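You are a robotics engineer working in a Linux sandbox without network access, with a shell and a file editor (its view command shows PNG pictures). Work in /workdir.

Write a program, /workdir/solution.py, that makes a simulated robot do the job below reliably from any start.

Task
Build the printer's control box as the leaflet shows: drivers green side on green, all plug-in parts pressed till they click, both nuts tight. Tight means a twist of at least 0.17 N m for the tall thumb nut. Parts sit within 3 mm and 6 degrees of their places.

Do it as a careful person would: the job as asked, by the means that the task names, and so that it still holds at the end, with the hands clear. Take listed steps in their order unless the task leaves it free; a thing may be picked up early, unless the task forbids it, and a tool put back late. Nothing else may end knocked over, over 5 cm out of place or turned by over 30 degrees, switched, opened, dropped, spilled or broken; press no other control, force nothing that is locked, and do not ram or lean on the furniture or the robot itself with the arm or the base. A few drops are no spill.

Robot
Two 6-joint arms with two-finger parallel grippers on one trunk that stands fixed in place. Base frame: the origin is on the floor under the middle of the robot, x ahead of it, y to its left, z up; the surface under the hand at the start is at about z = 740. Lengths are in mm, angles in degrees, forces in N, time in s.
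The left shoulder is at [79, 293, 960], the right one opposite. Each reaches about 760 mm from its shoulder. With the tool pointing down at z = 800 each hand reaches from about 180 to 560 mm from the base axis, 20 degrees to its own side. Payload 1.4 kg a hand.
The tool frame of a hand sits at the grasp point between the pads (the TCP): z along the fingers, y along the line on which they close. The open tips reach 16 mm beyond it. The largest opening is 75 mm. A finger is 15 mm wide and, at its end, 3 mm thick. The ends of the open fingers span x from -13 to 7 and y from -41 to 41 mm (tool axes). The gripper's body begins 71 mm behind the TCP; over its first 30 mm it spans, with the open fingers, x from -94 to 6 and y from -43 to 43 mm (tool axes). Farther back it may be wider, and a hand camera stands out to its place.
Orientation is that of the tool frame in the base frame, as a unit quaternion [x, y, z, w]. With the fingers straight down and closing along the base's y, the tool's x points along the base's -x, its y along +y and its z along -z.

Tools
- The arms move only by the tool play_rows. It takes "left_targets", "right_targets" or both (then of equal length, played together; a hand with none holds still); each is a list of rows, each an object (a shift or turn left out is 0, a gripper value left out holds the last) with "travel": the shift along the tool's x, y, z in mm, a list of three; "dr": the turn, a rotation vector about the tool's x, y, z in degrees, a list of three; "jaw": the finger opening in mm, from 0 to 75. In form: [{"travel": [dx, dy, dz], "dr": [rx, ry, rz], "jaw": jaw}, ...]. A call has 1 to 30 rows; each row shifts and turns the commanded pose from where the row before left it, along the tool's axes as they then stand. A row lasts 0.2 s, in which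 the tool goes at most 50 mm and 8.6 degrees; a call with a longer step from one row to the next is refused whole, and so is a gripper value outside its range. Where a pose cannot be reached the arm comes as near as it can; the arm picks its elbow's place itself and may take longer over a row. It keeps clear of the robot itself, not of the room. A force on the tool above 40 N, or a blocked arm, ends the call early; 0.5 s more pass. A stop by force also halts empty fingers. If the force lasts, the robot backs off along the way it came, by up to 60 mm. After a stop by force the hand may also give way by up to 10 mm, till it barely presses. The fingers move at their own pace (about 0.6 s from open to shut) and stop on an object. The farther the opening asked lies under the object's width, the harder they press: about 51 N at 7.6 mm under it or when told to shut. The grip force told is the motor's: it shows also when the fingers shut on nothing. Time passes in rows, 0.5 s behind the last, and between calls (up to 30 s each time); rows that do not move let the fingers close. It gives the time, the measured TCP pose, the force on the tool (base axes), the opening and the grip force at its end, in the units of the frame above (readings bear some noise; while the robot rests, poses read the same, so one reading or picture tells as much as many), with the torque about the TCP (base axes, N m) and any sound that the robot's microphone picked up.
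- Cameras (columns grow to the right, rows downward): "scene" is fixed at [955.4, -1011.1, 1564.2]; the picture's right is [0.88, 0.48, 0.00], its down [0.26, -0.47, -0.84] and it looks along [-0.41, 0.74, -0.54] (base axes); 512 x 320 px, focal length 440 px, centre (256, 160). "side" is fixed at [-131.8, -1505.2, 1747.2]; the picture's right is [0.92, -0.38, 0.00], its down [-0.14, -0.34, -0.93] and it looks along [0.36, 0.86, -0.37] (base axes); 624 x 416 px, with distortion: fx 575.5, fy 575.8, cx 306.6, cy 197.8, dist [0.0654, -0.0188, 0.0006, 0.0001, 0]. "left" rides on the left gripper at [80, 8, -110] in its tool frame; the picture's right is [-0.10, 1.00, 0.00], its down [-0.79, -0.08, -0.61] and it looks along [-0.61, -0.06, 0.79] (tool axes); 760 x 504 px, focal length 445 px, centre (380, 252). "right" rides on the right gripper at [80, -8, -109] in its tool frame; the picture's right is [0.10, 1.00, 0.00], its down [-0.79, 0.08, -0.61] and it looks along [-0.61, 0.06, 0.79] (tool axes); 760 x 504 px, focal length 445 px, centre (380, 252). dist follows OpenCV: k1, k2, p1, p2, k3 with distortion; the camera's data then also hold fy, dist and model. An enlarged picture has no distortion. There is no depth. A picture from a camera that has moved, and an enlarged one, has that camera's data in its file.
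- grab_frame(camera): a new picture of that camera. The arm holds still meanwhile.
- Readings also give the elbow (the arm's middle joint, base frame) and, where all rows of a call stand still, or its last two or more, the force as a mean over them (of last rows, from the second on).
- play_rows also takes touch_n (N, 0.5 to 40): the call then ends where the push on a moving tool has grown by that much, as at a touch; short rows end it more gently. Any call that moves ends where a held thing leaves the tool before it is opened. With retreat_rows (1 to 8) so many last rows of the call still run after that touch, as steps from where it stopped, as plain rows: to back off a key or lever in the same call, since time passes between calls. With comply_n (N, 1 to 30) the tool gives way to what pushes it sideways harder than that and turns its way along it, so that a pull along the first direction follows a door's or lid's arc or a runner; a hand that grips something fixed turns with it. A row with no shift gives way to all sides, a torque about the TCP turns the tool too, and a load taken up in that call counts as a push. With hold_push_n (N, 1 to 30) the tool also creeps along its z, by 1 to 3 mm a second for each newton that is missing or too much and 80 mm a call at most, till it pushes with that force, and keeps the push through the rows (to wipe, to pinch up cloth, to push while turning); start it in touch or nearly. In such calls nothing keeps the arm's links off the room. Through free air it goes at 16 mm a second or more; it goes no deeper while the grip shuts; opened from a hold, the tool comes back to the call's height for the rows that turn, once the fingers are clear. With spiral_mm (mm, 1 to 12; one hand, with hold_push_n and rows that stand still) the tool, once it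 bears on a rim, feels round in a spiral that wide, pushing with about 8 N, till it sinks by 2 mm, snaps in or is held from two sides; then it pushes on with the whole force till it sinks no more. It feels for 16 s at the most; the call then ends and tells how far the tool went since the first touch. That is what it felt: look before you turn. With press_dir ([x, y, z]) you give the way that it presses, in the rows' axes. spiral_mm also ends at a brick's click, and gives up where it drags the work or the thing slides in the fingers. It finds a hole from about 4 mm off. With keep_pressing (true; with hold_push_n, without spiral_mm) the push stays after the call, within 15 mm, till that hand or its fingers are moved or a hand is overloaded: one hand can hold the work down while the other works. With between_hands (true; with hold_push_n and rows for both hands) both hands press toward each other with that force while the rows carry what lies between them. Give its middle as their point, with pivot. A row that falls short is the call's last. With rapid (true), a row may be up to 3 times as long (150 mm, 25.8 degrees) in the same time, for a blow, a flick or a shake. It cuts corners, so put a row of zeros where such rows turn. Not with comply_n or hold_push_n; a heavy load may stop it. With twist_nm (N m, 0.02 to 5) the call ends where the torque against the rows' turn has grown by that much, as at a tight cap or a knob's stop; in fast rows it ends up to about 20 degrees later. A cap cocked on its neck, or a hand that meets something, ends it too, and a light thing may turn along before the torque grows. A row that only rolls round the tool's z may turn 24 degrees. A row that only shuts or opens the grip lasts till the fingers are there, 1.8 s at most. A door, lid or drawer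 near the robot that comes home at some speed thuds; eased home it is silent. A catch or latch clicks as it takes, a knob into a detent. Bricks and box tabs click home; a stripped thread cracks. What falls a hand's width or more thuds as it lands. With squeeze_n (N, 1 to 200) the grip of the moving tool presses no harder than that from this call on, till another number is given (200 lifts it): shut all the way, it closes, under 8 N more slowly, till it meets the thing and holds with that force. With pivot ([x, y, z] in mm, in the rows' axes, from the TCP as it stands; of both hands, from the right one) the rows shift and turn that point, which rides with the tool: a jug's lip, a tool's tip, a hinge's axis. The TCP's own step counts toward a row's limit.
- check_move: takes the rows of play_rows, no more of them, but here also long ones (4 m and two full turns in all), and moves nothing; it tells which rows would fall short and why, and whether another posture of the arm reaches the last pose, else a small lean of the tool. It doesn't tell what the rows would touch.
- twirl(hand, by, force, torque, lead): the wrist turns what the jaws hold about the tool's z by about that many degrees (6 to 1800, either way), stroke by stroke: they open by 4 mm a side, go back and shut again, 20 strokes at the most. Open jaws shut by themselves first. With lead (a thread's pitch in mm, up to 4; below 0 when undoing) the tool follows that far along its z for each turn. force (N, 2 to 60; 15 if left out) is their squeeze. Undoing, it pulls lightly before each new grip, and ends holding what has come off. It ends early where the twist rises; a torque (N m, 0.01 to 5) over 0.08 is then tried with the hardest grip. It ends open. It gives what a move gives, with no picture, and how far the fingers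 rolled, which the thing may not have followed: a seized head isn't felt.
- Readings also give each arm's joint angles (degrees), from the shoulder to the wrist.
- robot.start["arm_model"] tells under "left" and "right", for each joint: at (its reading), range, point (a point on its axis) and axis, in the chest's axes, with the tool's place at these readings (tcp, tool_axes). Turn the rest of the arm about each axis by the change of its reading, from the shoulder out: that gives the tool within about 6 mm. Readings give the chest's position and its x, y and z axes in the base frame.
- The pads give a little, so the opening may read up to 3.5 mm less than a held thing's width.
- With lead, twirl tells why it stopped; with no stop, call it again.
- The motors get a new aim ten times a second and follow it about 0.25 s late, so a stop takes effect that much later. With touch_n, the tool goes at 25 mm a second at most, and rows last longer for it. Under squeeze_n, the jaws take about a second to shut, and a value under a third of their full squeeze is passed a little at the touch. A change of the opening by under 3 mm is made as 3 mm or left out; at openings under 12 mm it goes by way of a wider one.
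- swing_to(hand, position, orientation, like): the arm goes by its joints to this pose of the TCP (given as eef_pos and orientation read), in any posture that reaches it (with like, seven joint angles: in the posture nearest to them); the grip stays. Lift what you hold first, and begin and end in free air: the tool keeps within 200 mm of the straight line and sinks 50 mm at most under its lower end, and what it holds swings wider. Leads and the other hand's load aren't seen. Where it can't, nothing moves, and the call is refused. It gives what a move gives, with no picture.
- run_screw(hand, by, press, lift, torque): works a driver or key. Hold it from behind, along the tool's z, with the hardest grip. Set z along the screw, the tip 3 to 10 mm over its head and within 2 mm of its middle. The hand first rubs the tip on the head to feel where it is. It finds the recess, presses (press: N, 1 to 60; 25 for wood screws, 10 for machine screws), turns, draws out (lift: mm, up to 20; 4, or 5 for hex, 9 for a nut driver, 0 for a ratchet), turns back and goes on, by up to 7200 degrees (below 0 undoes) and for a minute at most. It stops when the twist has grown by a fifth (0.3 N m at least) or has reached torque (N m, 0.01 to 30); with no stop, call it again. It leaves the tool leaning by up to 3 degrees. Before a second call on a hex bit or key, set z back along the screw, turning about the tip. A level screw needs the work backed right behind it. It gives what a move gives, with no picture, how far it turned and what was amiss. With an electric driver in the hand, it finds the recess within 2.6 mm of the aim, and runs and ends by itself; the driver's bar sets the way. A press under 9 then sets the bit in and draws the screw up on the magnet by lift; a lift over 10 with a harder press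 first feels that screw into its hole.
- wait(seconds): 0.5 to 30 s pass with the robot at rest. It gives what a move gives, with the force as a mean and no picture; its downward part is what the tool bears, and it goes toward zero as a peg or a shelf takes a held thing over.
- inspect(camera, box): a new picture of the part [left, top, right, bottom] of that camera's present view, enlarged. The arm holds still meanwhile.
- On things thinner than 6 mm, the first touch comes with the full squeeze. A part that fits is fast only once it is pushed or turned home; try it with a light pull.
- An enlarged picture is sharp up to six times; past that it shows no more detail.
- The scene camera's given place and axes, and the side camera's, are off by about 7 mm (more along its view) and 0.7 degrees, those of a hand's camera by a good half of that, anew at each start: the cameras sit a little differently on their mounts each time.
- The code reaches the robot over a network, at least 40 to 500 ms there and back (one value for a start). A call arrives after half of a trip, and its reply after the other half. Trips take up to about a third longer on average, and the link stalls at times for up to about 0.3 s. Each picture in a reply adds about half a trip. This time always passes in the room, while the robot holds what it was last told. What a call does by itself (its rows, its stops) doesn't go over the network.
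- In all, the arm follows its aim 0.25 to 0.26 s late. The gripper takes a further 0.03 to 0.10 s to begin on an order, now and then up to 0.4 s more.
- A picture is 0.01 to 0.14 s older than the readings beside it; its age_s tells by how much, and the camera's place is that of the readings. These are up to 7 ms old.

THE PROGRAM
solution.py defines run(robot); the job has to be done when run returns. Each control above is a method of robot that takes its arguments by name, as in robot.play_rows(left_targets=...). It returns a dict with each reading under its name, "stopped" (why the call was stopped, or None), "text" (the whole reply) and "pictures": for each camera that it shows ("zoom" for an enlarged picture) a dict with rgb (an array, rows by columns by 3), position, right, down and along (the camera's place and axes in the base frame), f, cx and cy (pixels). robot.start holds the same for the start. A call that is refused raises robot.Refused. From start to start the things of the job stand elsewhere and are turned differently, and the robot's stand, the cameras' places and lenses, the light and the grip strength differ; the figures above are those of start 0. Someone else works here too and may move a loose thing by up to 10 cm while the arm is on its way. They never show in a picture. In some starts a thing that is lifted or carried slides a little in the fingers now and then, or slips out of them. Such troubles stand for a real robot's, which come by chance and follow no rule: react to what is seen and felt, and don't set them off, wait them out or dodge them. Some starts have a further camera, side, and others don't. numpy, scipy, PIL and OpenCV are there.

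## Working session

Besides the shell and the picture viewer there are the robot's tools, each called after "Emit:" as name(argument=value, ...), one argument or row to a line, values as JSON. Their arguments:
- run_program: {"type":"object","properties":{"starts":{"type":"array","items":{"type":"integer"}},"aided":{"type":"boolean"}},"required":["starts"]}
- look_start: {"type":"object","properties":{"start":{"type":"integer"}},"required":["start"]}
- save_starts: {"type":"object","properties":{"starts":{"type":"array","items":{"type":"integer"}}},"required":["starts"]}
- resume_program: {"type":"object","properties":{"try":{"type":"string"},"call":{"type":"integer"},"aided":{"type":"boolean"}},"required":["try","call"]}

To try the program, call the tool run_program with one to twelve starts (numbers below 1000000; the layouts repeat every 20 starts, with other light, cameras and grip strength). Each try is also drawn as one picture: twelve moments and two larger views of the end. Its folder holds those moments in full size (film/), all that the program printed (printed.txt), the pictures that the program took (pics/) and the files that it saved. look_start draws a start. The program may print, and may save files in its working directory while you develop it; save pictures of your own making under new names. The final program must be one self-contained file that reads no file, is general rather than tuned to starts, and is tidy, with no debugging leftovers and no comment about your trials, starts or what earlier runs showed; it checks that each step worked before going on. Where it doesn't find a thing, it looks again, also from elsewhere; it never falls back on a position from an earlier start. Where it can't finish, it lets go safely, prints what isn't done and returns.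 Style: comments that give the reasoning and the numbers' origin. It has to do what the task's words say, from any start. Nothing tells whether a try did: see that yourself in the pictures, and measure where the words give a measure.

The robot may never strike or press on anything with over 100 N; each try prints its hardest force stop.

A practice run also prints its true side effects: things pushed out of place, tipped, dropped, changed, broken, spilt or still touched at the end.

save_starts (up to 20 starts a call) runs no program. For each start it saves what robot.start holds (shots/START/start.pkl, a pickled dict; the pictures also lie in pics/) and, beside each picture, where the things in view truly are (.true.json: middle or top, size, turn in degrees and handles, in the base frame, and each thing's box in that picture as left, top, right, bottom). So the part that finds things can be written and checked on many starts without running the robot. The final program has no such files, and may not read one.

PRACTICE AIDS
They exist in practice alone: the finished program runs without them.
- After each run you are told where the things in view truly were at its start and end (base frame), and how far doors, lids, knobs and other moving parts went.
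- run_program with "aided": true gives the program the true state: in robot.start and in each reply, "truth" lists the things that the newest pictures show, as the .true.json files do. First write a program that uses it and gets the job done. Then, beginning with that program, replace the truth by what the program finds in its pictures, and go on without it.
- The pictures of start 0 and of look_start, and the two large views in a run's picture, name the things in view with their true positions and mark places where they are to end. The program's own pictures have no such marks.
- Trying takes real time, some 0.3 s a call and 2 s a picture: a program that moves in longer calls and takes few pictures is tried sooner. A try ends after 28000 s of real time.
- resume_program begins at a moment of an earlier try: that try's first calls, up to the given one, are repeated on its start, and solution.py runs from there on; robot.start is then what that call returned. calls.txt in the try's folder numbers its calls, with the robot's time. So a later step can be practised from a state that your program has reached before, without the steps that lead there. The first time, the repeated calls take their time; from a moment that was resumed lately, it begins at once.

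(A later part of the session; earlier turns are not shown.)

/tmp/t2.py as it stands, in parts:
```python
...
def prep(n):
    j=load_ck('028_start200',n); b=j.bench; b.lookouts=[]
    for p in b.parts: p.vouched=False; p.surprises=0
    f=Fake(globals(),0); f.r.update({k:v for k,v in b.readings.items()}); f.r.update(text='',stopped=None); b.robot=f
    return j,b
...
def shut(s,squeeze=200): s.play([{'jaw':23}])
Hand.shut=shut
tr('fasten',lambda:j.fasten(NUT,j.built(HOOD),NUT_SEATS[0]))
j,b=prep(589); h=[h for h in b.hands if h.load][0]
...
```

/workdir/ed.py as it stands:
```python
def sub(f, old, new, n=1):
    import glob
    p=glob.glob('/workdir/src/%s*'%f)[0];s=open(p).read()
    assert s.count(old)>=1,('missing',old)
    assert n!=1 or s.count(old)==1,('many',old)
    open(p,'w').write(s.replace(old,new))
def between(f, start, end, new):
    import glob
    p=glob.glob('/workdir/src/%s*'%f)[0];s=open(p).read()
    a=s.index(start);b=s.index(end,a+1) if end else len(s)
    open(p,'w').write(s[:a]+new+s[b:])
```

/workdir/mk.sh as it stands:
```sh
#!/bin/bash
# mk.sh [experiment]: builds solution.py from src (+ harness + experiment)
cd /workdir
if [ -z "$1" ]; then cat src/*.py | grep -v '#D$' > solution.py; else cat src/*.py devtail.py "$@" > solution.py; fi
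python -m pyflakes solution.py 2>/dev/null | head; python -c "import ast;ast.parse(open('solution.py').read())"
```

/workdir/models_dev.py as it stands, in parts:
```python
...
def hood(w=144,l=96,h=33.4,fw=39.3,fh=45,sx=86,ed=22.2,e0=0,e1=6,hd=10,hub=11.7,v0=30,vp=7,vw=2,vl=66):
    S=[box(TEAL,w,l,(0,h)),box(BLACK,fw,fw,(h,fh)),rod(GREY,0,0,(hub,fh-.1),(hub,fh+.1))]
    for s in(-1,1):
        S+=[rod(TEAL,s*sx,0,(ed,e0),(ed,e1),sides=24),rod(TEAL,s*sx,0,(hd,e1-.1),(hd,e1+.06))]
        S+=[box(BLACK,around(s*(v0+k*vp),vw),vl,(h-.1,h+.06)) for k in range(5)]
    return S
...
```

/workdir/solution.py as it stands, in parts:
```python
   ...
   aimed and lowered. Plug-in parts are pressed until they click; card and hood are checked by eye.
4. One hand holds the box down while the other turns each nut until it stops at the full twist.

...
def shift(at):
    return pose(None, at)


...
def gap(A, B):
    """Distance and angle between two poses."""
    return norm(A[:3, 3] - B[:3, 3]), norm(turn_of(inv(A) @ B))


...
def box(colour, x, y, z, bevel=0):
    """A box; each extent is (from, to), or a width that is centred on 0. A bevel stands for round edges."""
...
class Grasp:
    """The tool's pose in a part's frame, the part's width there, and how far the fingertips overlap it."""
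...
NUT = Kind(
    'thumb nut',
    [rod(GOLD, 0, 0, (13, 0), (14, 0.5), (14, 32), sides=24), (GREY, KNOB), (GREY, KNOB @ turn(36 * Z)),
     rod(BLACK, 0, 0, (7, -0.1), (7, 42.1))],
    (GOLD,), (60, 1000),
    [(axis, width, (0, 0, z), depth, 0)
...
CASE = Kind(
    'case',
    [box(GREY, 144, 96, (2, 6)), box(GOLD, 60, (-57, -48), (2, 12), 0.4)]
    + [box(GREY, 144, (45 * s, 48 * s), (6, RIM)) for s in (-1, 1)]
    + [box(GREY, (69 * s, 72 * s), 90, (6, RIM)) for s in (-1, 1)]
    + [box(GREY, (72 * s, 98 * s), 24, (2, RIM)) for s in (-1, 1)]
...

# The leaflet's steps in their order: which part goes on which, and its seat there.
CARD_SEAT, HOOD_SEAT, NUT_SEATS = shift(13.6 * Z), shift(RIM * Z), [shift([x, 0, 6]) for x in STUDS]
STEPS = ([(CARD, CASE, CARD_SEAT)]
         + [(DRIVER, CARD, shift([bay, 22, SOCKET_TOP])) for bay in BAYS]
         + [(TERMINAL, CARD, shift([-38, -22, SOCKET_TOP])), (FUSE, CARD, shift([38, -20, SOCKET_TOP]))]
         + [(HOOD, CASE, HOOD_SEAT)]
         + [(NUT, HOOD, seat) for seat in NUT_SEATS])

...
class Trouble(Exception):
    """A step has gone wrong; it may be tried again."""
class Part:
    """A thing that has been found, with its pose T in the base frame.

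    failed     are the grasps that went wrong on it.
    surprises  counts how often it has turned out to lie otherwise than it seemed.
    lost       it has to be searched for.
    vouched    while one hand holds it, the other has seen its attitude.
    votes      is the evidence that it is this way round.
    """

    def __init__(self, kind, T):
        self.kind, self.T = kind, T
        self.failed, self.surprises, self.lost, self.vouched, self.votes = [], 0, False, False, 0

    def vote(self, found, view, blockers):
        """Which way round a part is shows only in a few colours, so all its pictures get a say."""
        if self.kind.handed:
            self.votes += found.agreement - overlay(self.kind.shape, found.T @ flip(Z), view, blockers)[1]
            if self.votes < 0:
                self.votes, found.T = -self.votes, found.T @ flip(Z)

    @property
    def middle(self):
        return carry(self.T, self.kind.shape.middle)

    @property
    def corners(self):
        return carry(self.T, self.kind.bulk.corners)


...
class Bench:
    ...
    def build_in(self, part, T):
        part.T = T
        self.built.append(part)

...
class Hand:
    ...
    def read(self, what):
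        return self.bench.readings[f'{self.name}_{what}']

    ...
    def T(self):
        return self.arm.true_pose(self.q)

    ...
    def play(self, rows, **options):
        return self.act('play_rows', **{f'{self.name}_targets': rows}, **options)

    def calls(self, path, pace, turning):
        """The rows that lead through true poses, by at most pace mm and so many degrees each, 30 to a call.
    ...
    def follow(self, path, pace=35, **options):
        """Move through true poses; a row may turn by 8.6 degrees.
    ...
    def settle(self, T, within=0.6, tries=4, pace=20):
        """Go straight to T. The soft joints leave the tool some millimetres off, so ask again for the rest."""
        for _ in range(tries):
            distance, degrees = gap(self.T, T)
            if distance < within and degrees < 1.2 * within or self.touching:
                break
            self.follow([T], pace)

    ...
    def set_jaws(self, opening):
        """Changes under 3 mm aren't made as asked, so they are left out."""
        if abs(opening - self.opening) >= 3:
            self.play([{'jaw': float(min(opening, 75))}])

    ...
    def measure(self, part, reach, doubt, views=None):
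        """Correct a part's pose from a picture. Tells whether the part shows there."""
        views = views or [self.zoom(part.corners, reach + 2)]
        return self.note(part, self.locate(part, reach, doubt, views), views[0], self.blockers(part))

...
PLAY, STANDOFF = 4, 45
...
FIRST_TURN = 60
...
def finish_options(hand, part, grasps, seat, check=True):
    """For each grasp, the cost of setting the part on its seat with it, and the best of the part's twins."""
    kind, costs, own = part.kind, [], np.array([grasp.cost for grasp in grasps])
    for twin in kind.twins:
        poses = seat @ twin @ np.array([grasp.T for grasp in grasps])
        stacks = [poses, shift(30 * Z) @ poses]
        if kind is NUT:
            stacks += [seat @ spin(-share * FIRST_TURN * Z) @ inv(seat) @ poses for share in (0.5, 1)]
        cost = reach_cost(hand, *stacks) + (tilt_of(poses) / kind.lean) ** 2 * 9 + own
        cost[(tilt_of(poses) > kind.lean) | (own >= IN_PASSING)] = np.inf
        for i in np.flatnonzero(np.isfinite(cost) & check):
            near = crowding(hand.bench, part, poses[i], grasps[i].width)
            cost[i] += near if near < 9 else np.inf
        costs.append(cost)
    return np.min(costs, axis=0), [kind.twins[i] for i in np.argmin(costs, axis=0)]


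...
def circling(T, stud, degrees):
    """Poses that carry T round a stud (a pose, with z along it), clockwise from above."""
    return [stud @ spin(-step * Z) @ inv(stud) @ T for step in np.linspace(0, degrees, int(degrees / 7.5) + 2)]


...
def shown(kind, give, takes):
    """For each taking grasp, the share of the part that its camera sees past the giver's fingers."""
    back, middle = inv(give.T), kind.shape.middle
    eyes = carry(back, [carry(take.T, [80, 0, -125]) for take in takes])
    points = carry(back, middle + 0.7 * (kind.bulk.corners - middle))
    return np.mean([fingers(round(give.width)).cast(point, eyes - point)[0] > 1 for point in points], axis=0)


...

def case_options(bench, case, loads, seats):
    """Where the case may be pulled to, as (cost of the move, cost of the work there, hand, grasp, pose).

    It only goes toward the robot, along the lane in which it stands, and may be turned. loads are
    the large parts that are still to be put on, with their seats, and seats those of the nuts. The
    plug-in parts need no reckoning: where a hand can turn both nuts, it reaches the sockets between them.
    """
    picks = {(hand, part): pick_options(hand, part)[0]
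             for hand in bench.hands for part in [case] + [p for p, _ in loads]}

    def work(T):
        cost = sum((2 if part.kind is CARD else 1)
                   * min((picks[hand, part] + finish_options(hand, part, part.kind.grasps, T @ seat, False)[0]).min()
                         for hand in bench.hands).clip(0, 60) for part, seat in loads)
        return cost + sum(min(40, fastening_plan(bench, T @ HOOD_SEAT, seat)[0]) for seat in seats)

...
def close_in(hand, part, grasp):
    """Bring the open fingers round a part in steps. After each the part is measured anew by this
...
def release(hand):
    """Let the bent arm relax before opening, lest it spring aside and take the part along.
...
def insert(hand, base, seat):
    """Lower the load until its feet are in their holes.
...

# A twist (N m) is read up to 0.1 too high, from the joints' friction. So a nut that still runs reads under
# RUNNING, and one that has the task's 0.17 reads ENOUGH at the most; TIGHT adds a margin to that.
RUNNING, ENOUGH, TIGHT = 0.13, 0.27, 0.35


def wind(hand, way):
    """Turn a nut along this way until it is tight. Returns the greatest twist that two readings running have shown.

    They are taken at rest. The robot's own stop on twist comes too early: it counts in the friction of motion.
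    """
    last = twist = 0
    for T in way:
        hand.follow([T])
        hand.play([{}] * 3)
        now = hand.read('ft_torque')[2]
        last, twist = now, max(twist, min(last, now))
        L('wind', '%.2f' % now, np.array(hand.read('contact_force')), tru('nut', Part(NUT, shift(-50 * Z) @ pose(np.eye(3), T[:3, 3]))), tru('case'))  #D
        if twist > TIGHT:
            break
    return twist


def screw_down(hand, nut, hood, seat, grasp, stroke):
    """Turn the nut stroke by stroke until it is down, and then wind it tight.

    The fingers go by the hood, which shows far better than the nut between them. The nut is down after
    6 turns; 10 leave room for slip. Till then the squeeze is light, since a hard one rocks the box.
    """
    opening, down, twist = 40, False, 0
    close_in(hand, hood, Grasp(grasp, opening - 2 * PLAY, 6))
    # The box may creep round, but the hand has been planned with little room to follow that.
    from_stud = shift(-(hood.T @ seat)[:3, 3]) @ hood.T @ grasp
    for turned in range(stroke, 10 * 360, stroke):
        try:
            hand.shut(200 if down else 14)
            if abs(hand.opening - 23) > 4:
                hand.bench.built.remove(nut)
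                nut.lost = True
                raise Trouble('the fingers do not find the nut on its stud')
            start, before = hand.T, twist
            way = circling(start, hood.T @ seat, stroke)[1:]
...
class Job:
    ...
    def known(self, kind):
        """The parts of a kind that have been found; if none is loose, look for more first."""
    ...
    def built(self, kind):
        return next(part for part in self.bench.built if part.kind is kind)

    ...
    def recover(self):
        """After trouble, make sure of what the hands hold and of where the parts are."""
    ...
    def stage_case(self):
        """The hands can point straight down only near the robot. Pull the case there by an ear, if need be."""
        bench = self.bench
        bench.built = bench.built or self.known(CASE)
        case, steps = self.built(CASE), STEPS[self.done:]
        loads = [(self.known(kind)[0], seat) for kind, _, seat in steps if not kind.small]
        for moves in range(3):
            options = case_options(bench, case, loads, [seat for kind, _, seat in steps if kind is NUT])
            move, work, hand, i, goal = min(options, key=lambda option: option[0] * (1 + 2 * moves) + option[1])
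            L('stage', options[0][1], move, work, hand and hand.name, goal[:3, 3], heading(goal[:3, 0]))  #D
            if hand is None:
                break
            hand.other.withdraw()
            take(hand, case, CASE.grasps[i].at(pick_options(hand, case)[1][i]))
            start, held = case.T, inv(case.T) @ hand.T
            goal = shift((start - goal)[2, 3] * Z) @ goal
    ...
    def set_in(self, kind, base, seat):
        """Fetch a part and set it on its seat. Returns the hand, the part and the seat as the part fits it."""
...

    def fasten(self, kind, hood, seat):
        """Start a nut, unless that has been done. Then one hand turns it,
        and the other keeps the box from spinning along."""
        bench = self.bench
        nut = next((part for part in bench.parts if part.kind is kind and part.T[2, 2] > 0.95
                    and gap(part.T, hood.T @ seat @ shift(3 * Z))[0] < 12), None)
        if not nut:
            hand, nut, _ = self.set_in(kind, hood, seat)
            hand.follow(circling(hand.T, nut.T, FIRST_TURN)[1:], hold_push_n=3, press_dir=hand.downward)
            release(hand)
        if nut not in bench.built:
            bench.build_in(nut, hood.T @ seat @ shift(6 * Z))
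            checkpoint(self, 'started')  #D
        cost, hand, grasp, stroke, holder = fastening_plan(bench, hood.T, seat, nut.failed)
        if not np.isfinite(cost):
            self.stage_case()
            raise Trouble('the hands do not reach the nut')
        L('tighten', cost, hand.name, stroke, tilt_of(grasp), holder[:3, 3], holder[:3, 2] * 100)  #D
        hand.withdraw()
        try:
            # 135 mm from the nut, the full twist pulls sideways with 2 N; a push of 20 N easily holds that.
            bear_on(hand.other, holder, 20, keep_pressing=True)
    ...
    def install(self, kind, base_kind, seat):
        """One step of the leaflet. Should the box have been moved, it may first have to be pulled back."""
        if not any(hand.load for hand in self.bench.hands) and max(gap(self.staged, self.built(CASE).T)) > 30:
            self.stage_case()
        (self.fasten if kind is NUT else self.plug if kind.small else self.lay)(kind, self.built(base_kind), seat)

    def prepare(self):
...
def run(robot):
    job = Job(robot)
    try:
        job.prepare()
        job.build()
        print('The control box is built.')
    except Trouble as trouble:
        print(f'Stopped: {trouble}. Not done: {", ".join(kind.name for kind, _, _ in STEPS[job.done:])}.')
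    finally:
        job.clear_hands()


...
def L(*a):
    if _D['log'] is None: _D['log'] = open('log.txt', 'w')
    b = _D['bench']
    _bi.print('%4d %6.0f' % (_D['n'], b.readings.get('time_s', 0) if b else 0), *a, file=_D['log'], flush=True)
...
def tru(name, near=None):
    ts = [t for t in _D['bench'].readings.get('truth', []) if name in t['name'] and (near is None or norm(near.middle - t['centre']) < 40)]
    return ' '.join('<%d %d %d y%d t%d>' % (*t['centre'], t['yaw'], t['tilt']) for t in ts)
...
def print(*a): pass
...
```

```bash
cd /workdir && ls ex | tail -12; sed -n 1,70p ex/r5.py | cut -c1-220; grep -h " stroke\| hard \| wind \|inserted\|measure . thumb" runs/041_start508/log.txt | cut -c1-210 | tail -48
```

```text
r4.py
r5.py
r6.py
r7.py
s1.py
s2.py
t.py
t1.py
t2.py
t3.py
t4.py
t5.py
STEPS[8:] = [(NUT, CASE, HOOD_SEAT @ seat) for seat in NUT_SEATS]
_ho = holding_option
def holding_option(hand, hood, seat, sweep, shunned):
    low = 34 - 6 + hood[2, 3] - _D['bench'].built[0].T[2, 3]
    return _ho(hand, hood @ shift(-low * Z), shift(low * Z) @ seat, sweep, shunned)
class Cut(BaseException): pass
_call1 = Bench.call
def _call2(self, control, **a):
    if _tm.time() - _D['t0'] > 2700: raise Cut
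    return _call1(self, control, **a)
Bench.call = _call2
def screw_down(hand, nut, hood, seat, grasp, stroke):
    opening, hard = 40, 0
    close_in(hand, hood, Grasp(grasp, opening - 2 * PLAY, 6))
    from_stud = shift(-(hood.T @ seat)[:3, 3]) @ hood.T @ grasp
    def steps(way, limit):
        n = 0
        for T in way:
            hand.follow([T]); hand.play([{}] * 3); n += 1
            F, Q = np.array(hand.read('contact_force')), np.array(hand.read('ft_torque'))
            L('step', '%.0f' % gap(start, hand.T)[1], 'w', hand.opening, 'F', F, 'Tq', Q * 100, tru('nut', nut), tru('case'), hand.bench.heard[-30:])
            if Q[2] > limit: break
        return n, Q[2]
    down = False
    for turned in range(stroke, 14 * 360, stroke):
        hand.shut(200 if down else 14)
        start = hand.T; stud = hood.T @ seat
        way = circling(start, stud, stroke)
        if not down:
            down = hand.follow(way[1:], twist_nm=0.1)
            L('stroke', '%.0f' % gap(start, hand.T)[1], tru('nut', nut), tru('case'))
            down |= 2030 < turned <= 2030 + stroke
        else:
            n, q = steps(way[1:], 0.33 if not hard else 9)
            if q > 0.33 and not hard:
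                L('back'); steps(way[:n][::-1][:5], 9)
            hard += q > 0.17 or hard > 0
            down = q > 0.1 or hard > 0
        hand.set_jaws(opening)
        if hard >= 4: raise Cut
        back = circling(shift((hood.T @ seat)[:3, 3]) @ from_stud, hood.T @ seat, gap(start, hand.T)[1])[::-1]
        hand.follow([shift(14 * Z) @ T for T in [hand.T] + back])
        hand.measure(hood, 8, (4, 2))
        hand.settle(shift((hood.T @ seat)[:3, 3]) @ from_stud, 1.5, tries=3)
def print(*a): pass
def run(robot):
    _D['robot'] = robot
    job = Job(robot); job.done = 8; Job.TRIES = 6
    for k in (DRIVER, TERMINAL, FUSE): del WANTED[k]
    try:
        job.prepare(); job.attempt(job.install, *STEPS[8])
    except (Cut, Trouble): pass
  89    205 measure l thumb nut OK q0.65 a0.96 n206 moved(tool) [-0.3 -0.6  0.1] [-0.  -0.3 -0.1] vs truth [-0.7  2.  -2. ] yaw 148/-123 tilt 92/92 
  92    208 measure l thumb nut OK q0.62 a0.96 n202 moved(tool) [ 1.1  0.9 -0. ] [-0.   0.  -0.3] vs truth [-1.2  3.4 -2. ] yaw 148/-123 tilt 92/92 
 109    235 measure r thumb nut OK q0.60 a0.87 n183 moved(tool) [-0.2  0.4  0.8] [-0.1 -0.2  0. ] vs truth [3.9 1.7 0.9] yaw 73/-6 tilt 47/47 
 112    238 measure r thumb nut OK q0.57 a0.86 n184 moved(tool) [-0.9 -0.7 -0.1] [ 0.1 -0.  -0. ] vs truth [4.4 0.7 0.7] yaw 73/-6 tilt 47/47 
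 124    258 measure r thumb nut OK q0.53 a0.93 n162 moved(tool) [ 0.  -0.  -0.1] [ 0.  0. -0.] vs truth [4.4 1.9 1.2] yaw 127/59 tilt 0/0 
 127    262 measure r thumb nut OK q0.50 a0.93 n162 moved(tool) [ 0. -0. -0.] [ 0.   0.1 -0. ] vs truth [4.9 1.4 1.3] yaw 127/59 tilt 0/0 
 130    266 measure r thumb nut OK q0.47 a0.93 n174 moved(tool) [ 0.1 -0.  -0.2] [ 0.  -0.1 -0. ] vs truth [4.8 1.9 1.7] yaw 127/59 tilt 1/0 
 134    271 measure r thumb nut OK q0.47 a0.92 n174 moved(tool) [-0.   0.   0.1] [ 0.  0. -0.] vs truth [4.3 2.3 1.8] yaw 127/59 tilt 0/0 
 137    275 measure r thumb nut OK q0.45 a0.93 n162 moved(tool) [-0.1  0.   0.1] [-0.1 -0.5  0. ] vs truth [4.5 2.5 0.8] yaw 127/59 tilt 0/0 
 138    275 == checkpoint 138 inserted thumb nut
 166    336 stroke 139 <324 116 787 y-138 t0> <401 154 755 y29 t0>
 173    353 stroke 139 <324 116 786 y82 t0> <401 153 755 y29 t0>
 179    368 stroke 139 <323 116 786 y-56 t0> <401 153 755 y28 t0>
 187    387 stroke 139 <324 114 786 y165 t0> <401 152 755 y29 t0>
 194    404 stroke 139 <323 113 785 y26 t0> <401 151 755 y29 t0>
 200    421 stroke 139 <323 113 785 y-112 t0> <401 151 755 y29 t0>
 207    437 stroke 139 <323 113 785 y108 t0> <400 150 755 y29 t0>
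 215    455 stroke 140 <323 113 784 y-32 t0> <400 150 755 y29 t0>
 222    472 stroke 139 <322 112 783 y-169 t0> <400 150 754 y28 t0>
 229    489 stroke 140 <323 112 784 y51 t0> <400 149 755 y29 t1>
 237    507 stroke 139 <322 111 783 y-87 t0> <399 148 755 y28 t0>
 245    525 stroke 139 <321 111 782 y134 t0> <399 148 755 y28 t0>
 251    541 stroke 139 <321 111 782 y-5 t0> <399 147 754 y28 t0>
 258    557 stroke 139 <321 111 782 y-143 t0> <399 147 755 y28 t0>
 265    575 stroke 139 <321 111 781 y78 t0> <399 147 755 y28 t0>
```

```bash
cd /workdir && grep -h " stroke\|inserted\|measure . thumb" runs/043_start508/log.txt | cut -c1-210 | tail -19
```

```text
 200    360 measure r thumb nut OK q0.49 a0.92 n163 moved(tool) [-0.1  0.   0.2] [ 0.  -0.1 -0. ] vs truth [4.7 1.4 2. ] yaw 126/55 tilt 0/0 
 207    369 measure r thumb nut OK q0.48 a0.93 n161 moved(tool) [-0.1 -0.   0.1] [-0.  -0.5  0. ] vs truth [4.1 1.6 0.8] yaw 126/55 tilt 1/1 
 208    369 == checkpoint 208 inserted thumb nut
 239    430 stroke 140 <321 114 786 y-144 t0> <395 158 754 y34 t0>
 245    446 stroke 139 <320 113 786 y78 t0> <394 157 754 y33 t0>
 252    463 stroke 139 <319 113 786 y-61 t0> <394 156 754 y33 t0>
 259    479 stroke 139 <319 113 785 y161 t0> <394 155 754 y32 t0>
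 265    496 stroke 139 <318 112 785 y22 t0> <393 154 754 y32 t0>
 270    511 stroke 139 <317 112 784 y-117 t0> <393 153 754 y32 t0>
 276    526 stroke 139 <317 112 784 y105 t0> <392 153 754 y31 t0>
 283    543 stroke 139 <316 111 784 y-34 t0> <392 152 754 y31 t0>
 289    559 stroke 139 <316 111 783 y-172 t0> <392 151 754 y31 t0>
 295    575 stroke 140 <315 111 783 y49 t0> <391 151 754 y31 t0>
 301    591 stroke 139 <314 110 783 y-91 t0> <391 150 754 y30 t0>
 307    608 stroke 139 <314 110 782 y132 t0> <391 150 755 y30 t0>
 313    624 stroke 139 <313 110 782 y-8 t0> <390 149 755 y30 t0>
 320    642 stroke 139 <313 110 782 y-145 t0> <390 149 755 y29 t0>
 327    660 stroke 139 <312 110 781 y78 t0> <389 148 754 y29 t0>
 334    673 stroke 19 <312 110 781 y58 t0> <389 148 754 y29 t0>
```

```bash
cd /workdir && for s in 509 514; do grep -h " stroke\| step \|inserted\|back$" runs/041_start$s/log.txt | cut -c1-130 | head -42; grep -h "measure . thumb" runs/041_start$s/log.txt | tail -1 | cut -c100-; done; grep -h " stroke\|inserted" runs/043_start514/log.txt | cut -c1-130 | tail -18
```

```text
 162    293 == checkpoint 162 inserted thumb nut
 190    347 stroke 139 <398 138 786 y-49 t0> <388 52 754 y-94 t0>
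 197    362 stroke 139 <398 138 786 y170 t0> <388 52 754 y-94 t0>
 204    378 stroke 139 <398 138 786 y32 t0> <388 52 754 y-94 t0>
 212    397 stroke 140 <398 138 785 y-108 t0> <388 53 754 y-94 t0>
 219    413 stroke 140 <398 139 785 y111 t0> <387 53 754 y-94 t0>
 226    429 stroke 139 <397 139 784 y-27 t0> <387 53 754 y-94 t0>
 233    446 stroke 139 <397 139 784 y-167 t0> <387 53 754 y-94 t0>
 240    462 stroke 139 <397 139 784 y52 t0> <387 54 754 y-94 t0>
 247    480 stroke 139 <397 139 783 y-87 t0> <387 54 754 y-94 t0>
 254    496 stroke 139 <397 139 783 y133 t0> <387 54 754 y-94 t0>
 261    513 stroke 139 <397 140 783 y-8 t0> <386 54 754 y-94 t0>
 268    529 stroke 139 <397 140 782 y-147 t0> <386 54 754 y-94 t0>
 275    546 stroke 140 <397 140 782 y72 t0> <386 54 754 y-94 t0>
 282    562 stroke 139 <397 140 781 y-68 t0> <386 55 754 y-94 t0>
 289    579 stroke 131 <397 140 781 y164 t0> <386 55 754 y-94 t0>
 297    591 step 6 w 22.4 F [-0.3  0.3 -0.3] Tq [-1. 12. 12.] <397 140 781 y158 t0> <386 55 754 y-94 t0> 
 299    594 step 14 w 22.4 F [0.5 0.4 0.1] Tq [-1. 21. 20.] <397 140 781 y150 t0> <386 55 754 y-95 t0> 
 301    596 step 21 w 22.4 F [0.1 0.4 0.7] Tq [ 2. 26. 46.] <397 140 781 y144 t0> <386 55 754 y-94 t0> 
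 301    596 back
 303    598 step 18 w 22.4 F [ 0.9 -1.1  0.4] Tq [ 20.  33. -11.] <397 140 781 y145 t0> <386 55 754 y-94 t0> 
 305    600 step 9 w 22.4 F [-0.2 -0.5 -0.3] Tq [  4. -10. -19.] <397 140 781 y155 t0> <386 55 754 y-94 t0> 
 307    603 step 0 w 22.4 F [-0.2  0.3  2.3] Tq [  2.  -9. -11.] <397 140 781 y163 t0> <386 55 754 y-94 t0> 
 315    612 step 6 w 22.4 F [-1.6  0.5  0.6] Tq [-8.  5. 11.] <397 141 781 y157 t0> <386 55 754 y-95 t0> 
 317    614 step 13 w 22.4 F [ 0.  -0.5  0.5] Tq [18. 37. 23.] <397 141 781 y150 t0> <386 55 754 y-95 t0> 
 319    617 step 21 w 22.4 F [0.5 0.7 0.2] Tq [12. 34. 53.] <397 141 781 y144 t0> <386 55 754 y-95 t0> 
 321    619 step 30 w 22.2 F [ 0.4 -1.4  0.1] Tq [17. 43. 30.] <397 141 781 y144 t0> <386 55 754 y-95 t0> 
 323    621 step 37 w 21.8 F [ 0.8 -2.2  0. ] Tq [20. 34. 37.] <397 141 781 y144 t0> <386 55 754 y-95 t0> 
 325    624 step 42 w 22.0 F [ 0.3 -0.8 -0.8] Tq [19. 34. 67.] <397 141 781 y144 t0> <386 55 754 y-95 t0> 
 327    626 step 52 w 22.4 F [ 0.8 -0.3  0. ] Tq [31. 32. 51.] <397 141 781 y144 t0> <386 55 754 y-95 t0> 
 329    628 step 60 w 22.4 F [ 2.7 -2.2  3.4] Tq [38. 29. 38.] <397 141 781 y144 t0> <386 55 754 y-95 t0> 
 331    630 step 66 w 21.8 F [ 0.9 -2.   1. ] Tq [40. 22. 33.] <397 141 781 y144 t0> <386 55 754 y-95 t0> 
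 333    633 step 71 w 22.0 F [ 1.5 -1.5  1.9] Tq [44. 18. 69.] <397 141 781 y144 t0> <386 55 754 y-95 t0> 
 335    635 step 82 w 22.4 F [ 2.4 -3.2  3.2] Tq [34.  9. 54.] <397 141 781 y144 t0> <386 55 754 y-95 t0> 
 337    638 step 89 w 22.4 F [ 1.1 -2.5  1.2] Tq [39.  6. 38.] <397 141 781 y144 t0> <386 55 754 y-95 t0> 
 339    640 step 96 w 21.8 F [ 0.7 -1.7  0.5] Tq [30.  3. 37.] <397 141 781 y144 t0> <385 55 754 y-95 t0> 
 341    642 step 101 w 21.8 F [ 2.3 -3.   3.4] Tq [21. -1. 67.] <397 141 781 y144 t0> <385 55 754 y-95 t0> 
 343    644 step 111 w 22.4 F [ 0.6 -2.7  0. ] Tq [18. -9. 54.] <397 141 781 y144 t0> <385 55 754 y-95 t0> 
 345    647 step 119 w 22.2 F [ 0.3 -2.6  1.3] Tq [19. -7. 41.] <397 141 781 y144 t0> <385 56 754 y-95 t0> 
 347    649 step 125 w 21.8 F [ 0.9 -3.1  3. ] Tq [ 1. -1. 38.] <397 141 781 y144 t0> <385 56 754 y-95 t0> 
 349    651 step 131 w 21.8 F [ 2.  -3.5  5.2] Tq [ 9. -9. 66.] <397 141 781 y144 t0> <385 56 754 y-95 t0> 
 351    654 step 140 w 22.4 F [ 1.2 -3.2  2.1] Tq [ 0. -4. 58.] <397 141 781 y144 t0> <385 56 754 y-95 t0> 
ruth [-2.8 -0.5 -3.3] yaw 151/150 tilt 1/1 
 142    271 == checkpoint 142 inserted thumb nut
 167    317 stroke 139 <364 121 786 y79 t0> <385 37 754 y-73 t0>
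 174    334 stroke 139 <364 121 786 y-60 t0> <385 38 754 y-73 t0>
 180    351 stroke 140 <365 122 786 y162 t0> <385 38 754 y-73 t0>
 187    367 stroke 139 <365 122 785 y23 t0> <385 38 754 y-73 t0>
 194    383 stroke 140 <365 122 785 y-115 t0> <385 38 754 y-74 t0>
 201    399 stroke 139 <365 122 784 y105 t0> <385 39 754 y-74 t0>
 207    414 stroke 139 <365 123 784 y-34 t0> <385 39 754 y-74 t0>
 214    431 stroke 139 <365 123 784 y-171 t0> <385 39 754 y-74 t0>
 220    446 stroke 139 <365 123 783 y48 t0> <385 39 754 y-74 t0>
 227    461 stroke 139 <366 123 783 y-91 t0> <385 40 754 y-74 t0>
 234    477 stroke 139 <366 124 783 y131 t0> <385 40 754 y-74 t0>
 241    493 stroke 139 <366 124 782 y-9 t0> <385 40 754 y-74 t0>
 248    510 stroke 139 <366 124 782 y-146 t0> <385 40 755 y-74 t0>
 255    526 stroke 139 <366 124 781 y74 t0> <385 40 754 y-74 t0>
 262    542 stroke 139 <366 125 781 y-64 t0> <385 41 755 y-74 t0>
 270    555 step 7 w 22.1 F [-2.3  1.   1.9] Tq [ 5. -8. 11.] <366 125 781 y-70 t0> <385 41 754 y-74 t0> 
 272    557 step 14 w 22.1 F [1.8 0.2 2.3] Tq [ 5. 35. 19.] <366 125 781 y-76 t0> <385 41 754 y-74 t0> 
 274    560 step 22 w 22.1 F [-0.7  0.8 -1.1] Tq [ 3. 18. 23.] <366 125 781 y-82 t0> <385 41 754 y-74 t0> 
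 276    562 step 29 w 21.8 F [1.5 0.9 0.5] Tq [12. 18. 32.] <367 125 781 y-86 t0> <385 41 754 y-75 t0> 
 278    565 step 35 w 22.1 F [-0.5  0.2  0.3] Tq [10. 17. 58.] <369 126 781 y-87 t0> <386 42 754 y-76 t0> 
 278    565 back
 280    567 step 34 w 22.1 F [ 3.  -2.   2.4] Tq [36. 25. -4.] <369 126 781 y-87 t0> <386 42 754 y-76 t0> 
 282    570 step 23 w 21.9 F [2.5 0.4 3.9] Tq [ 23.  14. -18.] <369 126 781 y-78 t0> <386 42 754 y-76 t0> 
 284    572 step 14 w 21.9 F [3.5 1.2 4.8] Tq [ 27.  19. -11.] <369 126 781 y-70 t0> <386 42 754 y-76 t0> 
 286    574 step 7 w 21.9 F [2.3 1.6 5.5] Tq [15.  1. -3.] <369 126 781 y-63 t0> <386 42 754 y-76 t0> 
 288    577 step 1 w 22.1 F [0.8 3.1 0.4] Tq [ -2. -11.   0.] <369 126 781 y-55 t0> <386 42 754 y-76 t0> 
 295    585 step 7 w 22.1 F [-1.   0.2  0.4] Tq [-2.  3.  6.] <368 126 781 y-61 t0> <386 42 754 y-75 t0> 
 297    587 step 14 w 22.1 F [ 0.9 -0.5  0.9] Tq [13. 29. 12.] <368 127 781 y-68 t0> <386 42 754 y-75 t0> 
 299    590 step 22 w 22.1 F [-1.4 -0.8 -0.3] Tq [-8.  9. 18.] <368 127 781 y-76 t0> <386 42 755 y-75 t0> 
 301    592 step 29 w 22.1 F [-0.2 -0.1 -0.4] Tq [-6. 16. 18.] <368 127 781 y-83 t0> <386 42 755 y-76 t0> 
 303    594 step 35 w 22.1 F [ 1.4 -0.3 -0.6] Tq [-6. 16. 50.] <371 128 781 y-88 t0> <387 43 755 y-77 t0> 
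 305    597 step 44 w 22.4 F [ 0.4 -0.1  0.6] Tq [10. 17. 44.] <371 128 781 y-88 t0> <387 43 754 y-77 t0> 
 307    599 step 52 w 22.2 F [1.5 0.3 1.5] Tq [20. 21. 28.] <371 128 781 y-88 t0> <387 43 754 y-77 t0> 
 309    602 step 59 w 21.9 F [ 0.9 -0.3 -0.5] Tq [15. 11. 32.] <371 128 781 y-88 t0> <387 43 754 y-77 t0> 
 311    604 step 65 w 22.1 F [1.5 1.8 0.7] Tq [ 9.  8. 53.] <371 128 781 y-88 t0> <387 43 754 y-77 t0> 
 313    606 step 74 w 22.4 F [2.8 1.2 3.9] Tq [14.  5. 42.] <371 128 781 y-88 t0> <387 43 754 y-77 t0> 
 315    609 step 82 w 22.2 F [1.3 1.5 0.2] Tq [11.  1. 35.] <371 128 781 y-88 t0> <387 43 754 y-77 t0> 
 317    611 step 89 w 21.9 F [2.8 0.4 1.5] Tq [ 5. -1. 34.] <371 128 781 y-88 t0> <387 44 754 y-77 t0> 
 319    613 step 95 w 22.1 F [ 2.8  2.5 -0.4] Tq [-11.  -4.  57.] <371 128 781 y-88 t0> <387 44 755 y-77 t0> 
 321    616 step 104 w 22.4 F [2.3 3.  0.1] Tq [-7.  0. 46.] <371 128 781 y-88 t0> <387 44 755 y-77 t0> 
 323    618 step 111 w 22.2 F [2.8 0.1 1.8] Tq [ 1. -2. 35.] <371 128 781 y-88 t0> <387 44 754 y-77 t0> 
ruth [0.8 1.5 3.5] yaw -100/-82 tilt 0/0 
 120    247 == checkpoint 120 inserted hood
 180    336 == checkpoint 180 inserted thumb nut
 206    387 stroke 140 <412 126 786 y19 t0> <412 40 754 y-87 t0>
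 212    402 stroke 140 <412 126 786 y-120 t0> <412 40 754 y-87 t0>
 218    418 stroke 139 <412 126 786 y102 t0> <412 40 754 y-87 t0>
 225    433 stroke 139 <412 126 785 y-38 t0> <412 40 754 y-87 t0>
 231    449 stroke 140 <412 127 785 y-178 t0> <412 41 754 y-88 t0>
 237    464 stroke 139 <412 127 784 y45 t0> <411 41 754 y-88 t0>
 244    481 stroke 139 <412 127 784 y-94 t0> <411 41 754 y-88 t0>
 250    496 stroke 139 <412 128 784 y127 t0> <411 41 754 y-88 t0>
 256    511 stroke 140 <412 128 783 y-12 t0> <411 42 754 y-88 t0>
 263    527 stroke 139 <412 128 783 y-151 t0> <411 42 754 y-88 t0>
 269    544 stroke 140 <412 128 783 y72 t0> <411 42 754 y-88 t0>
 275    559 stroke 139 <412 129 782 y-68 t0> <411 42 754 y-88 t0>
 283    576 stroke 139 <413 129 782 y153 t0> <411 43 754 y-88 t0>
 289    591 stroke 139 <413 129 781 y16 t0> <411 43 754 y-88 t0>
 295    606 stroke 139 <413 129 781 y-124 t0> <411 43 754 y-88 t0>
 302    619 stroke 20 <413 130 781 y-133 t0> <411 44 754 y-88 t0>
```

```bash
cd /workdir && grep -n " hard U" -B9 runs/043_start514/log.txt | head -12 | cut -c1-200; cat > /tmp/e2.py <<'EOF'
import sys; sys.path.insert(0,'/workdir')
from ed import *
between('85',"# A twist (N m) is read up to",None,'''# A twist (N m) is read up to 0.1 too high, from the joints' friction. So a nut that still runs reads under
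# RUNNING, and one that reads TIGHT has the task's 0.17.
RUNNING, TIGHT = 0.13, 0.27
# The hood gives slowly under a nut, and what lasts of the twist is 0.0014 N m for each degree past the first
# touch; so it takes 125 degrees. The fingers may slip from 35 on, but going slowly they still take the nut
# along by a fifth of their way. That makes 8 strokes of 66 degrees, in two rounds of so many.
ROUND = 4


def wind(hand, way):
    """Turn a nut along this way, by 1.2 degrees a second. Returns the greatest twist that two readings running
    have shown. They are taken at rest: the robot's own stop on twist counts in the friction of motion."""
    last = twist = 0
    for rows in hand.calls(way, 35, 0.25):
        if hand.play(rows)['stopped']:
            break
        now = hand.read('ft_torque')[2]
        last, twist = now, max(twist, min(last, now))
    return twist


def screw_down(hand, nut, hood, seat, grasp, stroke):
    """Turn the nut stroke by stroke until it is down, and then give it a round of strokes at the full twist.

    The fingers go by the hood, which shows far better than the nut between them. The nut is down after
    6 turns; 12 leave room for the rest. Till then the squeeze is light, since a hard one rocks the box.
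    """
    opening, down = 40, nut.strokes > 0
    close_in(hand, hood, Grasp(grasp, opening - 2 * PLAY, 6))
    # The box may creep round, but the hand has been planned with little room to follow that.
    from_stud = shift(-(hood.T @ seat)[:3, 3]) @ hood.T @ grasp
    for turned in range(stroke, 12 * 360, stroke):
        try:
            hand.shut(200 if down else 14)
            if abs(hand.opening - 23) > 4:
                if not down:
                    hand.bench.built.remove(nut)
                    nut.lost = True
                raise Trouble('the fingers do not find the nut on its stud')
            start = hand.T
            way = circling(start, hood.T @ seat, min(stroke, 66) if down else stroke)[1:]
            twist = wind(hand, way) if down else RUNNING * hand.follow(way, twist_nm=0.1)
            L('stroke', down, '%.2f' % twist, '%.0f' % gap(start, hand.T)[1], 'w', hand.opening, hand.read('grasp_force'), 'at', (inv(hood.T @ seat) @ hand.T)[:3, 3], 'F', np.array(hand.read('contact_force')), 'Tq', np.array(hand.read('ft_torque')) * 100, tru('nut', nut), tru('case'))  #D
        finally:
            hand.set_jaws(opening)
        if twist > TIGHT:
            nut.strokes += 1
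            if nut.strokes % ROUND == 0:
                print(f'A nut is tight: the twist reads {twist:.2f} N m.')
                return
        down = nut.strokes > 0 or twist >= RUNNING or turned > 6 * 360
        # The way back leads over the knob's top: an open finger that caught on the hood would drag the box along.
        back = circling(shift((hood.T @ seat)[:3, 3]) @ from_stud, hood.T @ seat, gap(start, hand.T)[1])[::-1]
        hand.follow([shift(14 * Z) @ T for T in [hand.T] + back])
        if not hand.measure(hood, 8, (4, 2)):
            raise Trouble('the box has moved')
        hand.settle(shift((hood.T @ seat)[:3, 3]) @ from_stud, 1.5, tries=3)
    raise Trouble('the nut does not come tight')
''')
sub('60','''    votes      is the evidence that it is this way round.
''','''    votes      is the evidence that it is this way round.
    strokes    counts the strokes at the full twist that a nut has had.
''')
sub('60','''        self.failed, self.surprises, self.lost, self.vouched, self.votes = [], 0, False, False, 0
''','''        self.failed, self.lost, self.vouched = [], False, False
        self.surprises = self.votes = self.strokes = 0
''')
sub('50','''# The leaflet's steps in their order: which part goes on which, and its seat there.
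''','''# The leaflet's steps in their order: which part goes on which, and its seat there.
# Tightening one nut eases the other, so each has a second round.
''')
sub('50','''for seat in NUT_SEATS])''','''for seat in 2 * NUT_SEATS])''')
sub('90','''        case, steps = self.built(CASE), STEPS[self.done:]
        loads = [(self.known(kind)[0], seat) for kind, _, seat in steps if not kind.small]
''','''        case = self.built(CASE)
        loads = [(self.known(kind)[0], seat) for kind, _, seat in STEPS[self.done:] if not kind.small]
''')
sub('90',"case_options(bench, case, loads, [seat for kind, _, seat in steps if kind is NUT])","case_options(bench, case, loads)")
sub('80',"def case_options(bench, case, loads, seats):","def case_options(bench, case, loads):")
sub('80','''    the large parts that are still to be put on, with their seats, and seats those of the nuts. The
    plug-in parts need no reckoning: where a hand can turn both nuts, it reaches the sockets between them.
''','''    the large parts that are still to be put on, with their seats. The plug-in parts need no reckoning:
    where a hand can turn both nuts, it reaches the sockets between them.
''')
sub('80',"seat)[0]) for seat in seats)","seat)[0]) for seat in NUT_SEATS)")
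between('90','    def fasten(self','        cost, hand, grasp, stroke, holder = fastening_plan','''    def start_nut(self, hood, seat):
        """Set a nut on the stud and give it its first turn, unless one is there already. Returns that nut."""
        bench = self.bench
        # One that slips out over the stud may catch on the thread, and jolt the box. It is told by its
        # height: upright on the table or on the hood's top, it would be 20 mm or more from that.
        for nut in (part for part in bench.parts if part.kind is NUT and part.T[2, 2] > 0.95):
            off = (inv(hood.T @ seat) @ nut.T)[:3, 3]
            if norm(off[:2]) < 45 and abs(off[2] - 4) < 11:
                hood.lost = nut not in bench.built
                break
        else:
            hand, nut, _ = self.set_in(NUT, hood, seat)
            hand.follow(circling(hand.T, nut.T, FIRST_TURN)[1:], hold_push_n=3, press_dir=hand.downward)
            release(hand)
        if nut not in bench.built:
            bench.build_in(nut, hood.T @ seat @ shift(6 * Z))
            self.recover()
        return nut

    def fasten(self, hood, seat):
        """One hand turns the nut, and the other keeps the box from spinning along."""
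        bench, nut = self.bench, self.start_nut(hood, seat)
''')
sub('90','''        (self.fasten if kind is NUT else self.plug if kind.small else self.lay)(kind, self.built(base_kind), seat)
''','''        if kind is NUT:
            self.fasten(self.built(base_kind), seat)
        else:
            (self.plug if kind.small else self.lay)(kind, self.built(base_kind), seat)
''')
sub('90','''        print(f'Stopped: {trouble}. Not done: {", ".join(kind.name for kind, _, _ in STEPS[job.done:])}.')
''','''        left = [kind.name for kind, _, _ in STEPS[job.done:-len(NUT_SEATS)]] + ['the last tightening of the nuts']
        print(f'Stopped: {trouble}. Not done: {", ".join(left)}.')
''')
sub('10',"4. One hand holds the box down while the other turns each nut until it stops at the full twist.","4. One hand holds the box down while the other runs each nut down and winds it tight, in two rounds.")
EOF
python /tmp/e2.py && ./mk.sh && awk 'length>120' solution.py; grep -n "L(\|checkpoint\|#D" solution.py; sed -i "s/j.fasten(NUT,/j.fasten(/; s/p.surprises=0/p.surprises=p.strokes=0/" /tmp/t2.py; grep -n "def start_nut" -A50 solution.py; cat fake.py
```

```text
402- 357    798 hard W 42 w 22.4 51.2 F [ 5.2 -1.8  1. ] Tq [64. 58. 39.] <443 138 781 y153 t0> <422 55 755 y-101 t0>  
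403- 358    799    .  l 3 d [ 0.4 -0.5  0.1]   at [440.3 137.8 805.1] F [1.9 1.9 0. ] w 22.2  
404- 358    799 hard W 43 w 22.2 51.2 F [1.9 1.9 0. ] Tq [-2. 18. 41.] <443 138 781 y153 t0> <422 55 755 y-101 t0>  
405- 359    800    .  l 1 d [0 0 0] [40.0]  at [431.2 137.  806.4] F [-1.2  0.6  0.4] w 40.3  
406- 360    803    .  l 10 d [  4.3   0.  -15.4]   at [425.6 134.5 820.4] F [ 0.7 -0.1 -1. ] w 40.3  
407- 361    803 measure l hood OK q0.84 a0.95 n598 moved(tool) [-5.1 -4.6  0.2] [-0.  -0.3  5.8] vs truth [ 0.1  2.2 -4.4] yaw -100/79 tilt 1/0 
408- 362    805    .  l 3 d [ -6.4 -16.6  11.8]   at [432.5 135.9 817.4] F [-4.3  1.3 13.7] w 39.8  
409- 363    806    .  l 1 d [0 0 0] [0] {'squeeze_n': 200} at [438.7 134.4 816.9] F [-1.1  0.7 10.1] w 0.0  
410- 364    808    .  l 2 d [-0.5  0.6 -0.1]  {'hold_push_n': 15, 'press_dir': [-0.018075407126785955, -0.02359999703412093, 0.999558062244105]} at [438.1 134.4 816.4] F [-2.4  1.9 15.4] w 0.0  
411: 364    808 hard U 6 w 0.0 38.9 F [-2.4  1.9 15.4] Tq [17.  2.  4.] <443 138 781 y153 t0> <422 55 754 y-101 t0>  
412- 365    809    .  l 2 d [-1.1  0.6 -0.7]  {'hold_push_n': 15, 'press_dir': [-0.019337607853595506, -0.02443807590875611, 0.9995143007322996]} at [437.7 135.1 816.7] F [-2.4  2.2 12.5] w 0.0  
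413: 365    809 hard U 13 w 0.0 39.4 F [-2.4  2.2 12.5] Tq [9. 2. 2.] <443 139 781 y153 t0> <422 55 754 y-101 t0>  
2402:    def start_nut(self, hood, seat):
2403-        """Set a nut on the stud and give it its first turn, unless one is there already. Returns that nut."""
2404-        bench = self.bench
2405-        # One that slips out over the stud may catch on the thread, and jolt the box. It is told by its
2406-        # height: upright on the table or on the hood's top, it would be 20 mm or more from that.
2407-        for nut in (part for part in bench.parts if part.kind is NUT and part.T[2, 2] > 0.95):
2408-            off = (inv(hood.T @ seat) @ nut.T)[:3, 3]
2409-            if norm(off[:2]) < 45 and abs(off[2] - 4) < 11:
2410-                hood.lost = nut not in bench.built
2411-                break
2412-        else:
2413-            hand, nut, _ = self.set_in(NUT, hood, seat)
2414-            hand.follow(circling(hand.T, nut.T, FIRST_TURN)[1:], hold_push_n=3, press_dir=hand.downward)
2415-            release(hand)
2416-        if nut not in bench.built:
2417-            bench.build_in(nut, hood.T @ seat @ shift(6 * Z))
2418-            self.recover()
2419-        return nut
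2420-
2421-    def fasten(self, hood, seat):
2422-        """One hand turns the nut, and the other keeps the box from spinning along."""
2423-        bench, nut = self.bench, self.start_nut(hood, seat)
2424-        cost, hand, grasp, stroke, holder = fastening_plan(bench, hood.T, seat, nut.failed)
2425-        if not np.isfinite(cost):
2426-            self.stage_case()
2427-            raise Trouble('the hands do not reach the nut')
2428-        hand.withdraw()
2429-        try:
2430-            # 135 mm from the nut, the full twist pulls sideways with 2 N; a push of 20 N easily holds that.
2431-            bear_on(hand.other, holder, 20, keep_pressing=True)
2432-            screw_down(hand, nut, hood, seat, grasp, stroke)
2433-            nut.T = hood.T @ seat
2434-        except Trouble:
2435-            hood.lost = True
2436-            nut.failed += [Grasp(inv(hood.T) @ holder, 0)] * (nut in bench.built)
2437-            raise
2438-        finally:
2439-            for each in (hand, hand.other):
2440-                with contextlib.suppress(Trouble):
2441-                    lift(each)
2442-                    each.withdraw()
2443-
2444-    def install(self, kind, base_kind, seat):
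2445-        """One step of the leaflet. Should the box have been moved, it may first have to be pulled back."""
2446-        if not any(hand.load for hand in self.bench.hands) and max(gap(self.staged, self.built(CASE).T)) > 30:
2447-            self.stage_case()
2448-        if kind is NUT:
2449-            self.fasten(self.built(base_kind), seat)
2450-        else:
2451-            (self.plug if kind.small else self.lay)(kind, self.built(base_kind), seat)
2452-
"""A kinematic stand-in with blank pictures, to catch plain bugs and to time the planning."""
import pickle,numpy as np
class Fake:
    class Refused(Exception): pass
    def __init__(s,G,start=0):
        s.G=G;s.start=pickle.load(open(f'/workdir/shots/{start}/start.pkl','rb'));s.r={k:v for k,v in s.start.items() if k!='pictures'};s.r.update(text='',stopped=None)
    def play_rows(s,**k):
        G=s.G
        for h in('left','right'):
            T=G['pose'](G['Rotation'].from_quat(s.r[h+'_orientation']).as_matrix(),s.r[h+'_eef_pos'])
            rows=k.get(h+'_targets',[]);assert len(rows)<=30
            for r in rows:
                assert np.linalg.norm(r.get('travel',[0]))<=50 and np.linalg.norm(r.get('dr',[0]))<=8.6
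                T=T@G['pose'](G['turn'](r.get('dr',[0,0,0])),r.get('travel',[0,0,0]));s.r['time_s']+=.2
                if 'jaw' in r:s.r[h+'_grip_width']=r['jaw']
            s.r[h+'_orientation']=G['Rotation'].from_matrix(T[:3,:3]).as_quat();s.r[h+'_eef_pos']=T[:3,3]
        return dict(s.r)
    def grab_frame(s,camera): return dict(s.r,pictures={camera:s.start['pictures'][camera]})
    def inspect(s,camera,box): return dict(s.r,pictures={'zoom':s.start['pictures'][camera]})
```

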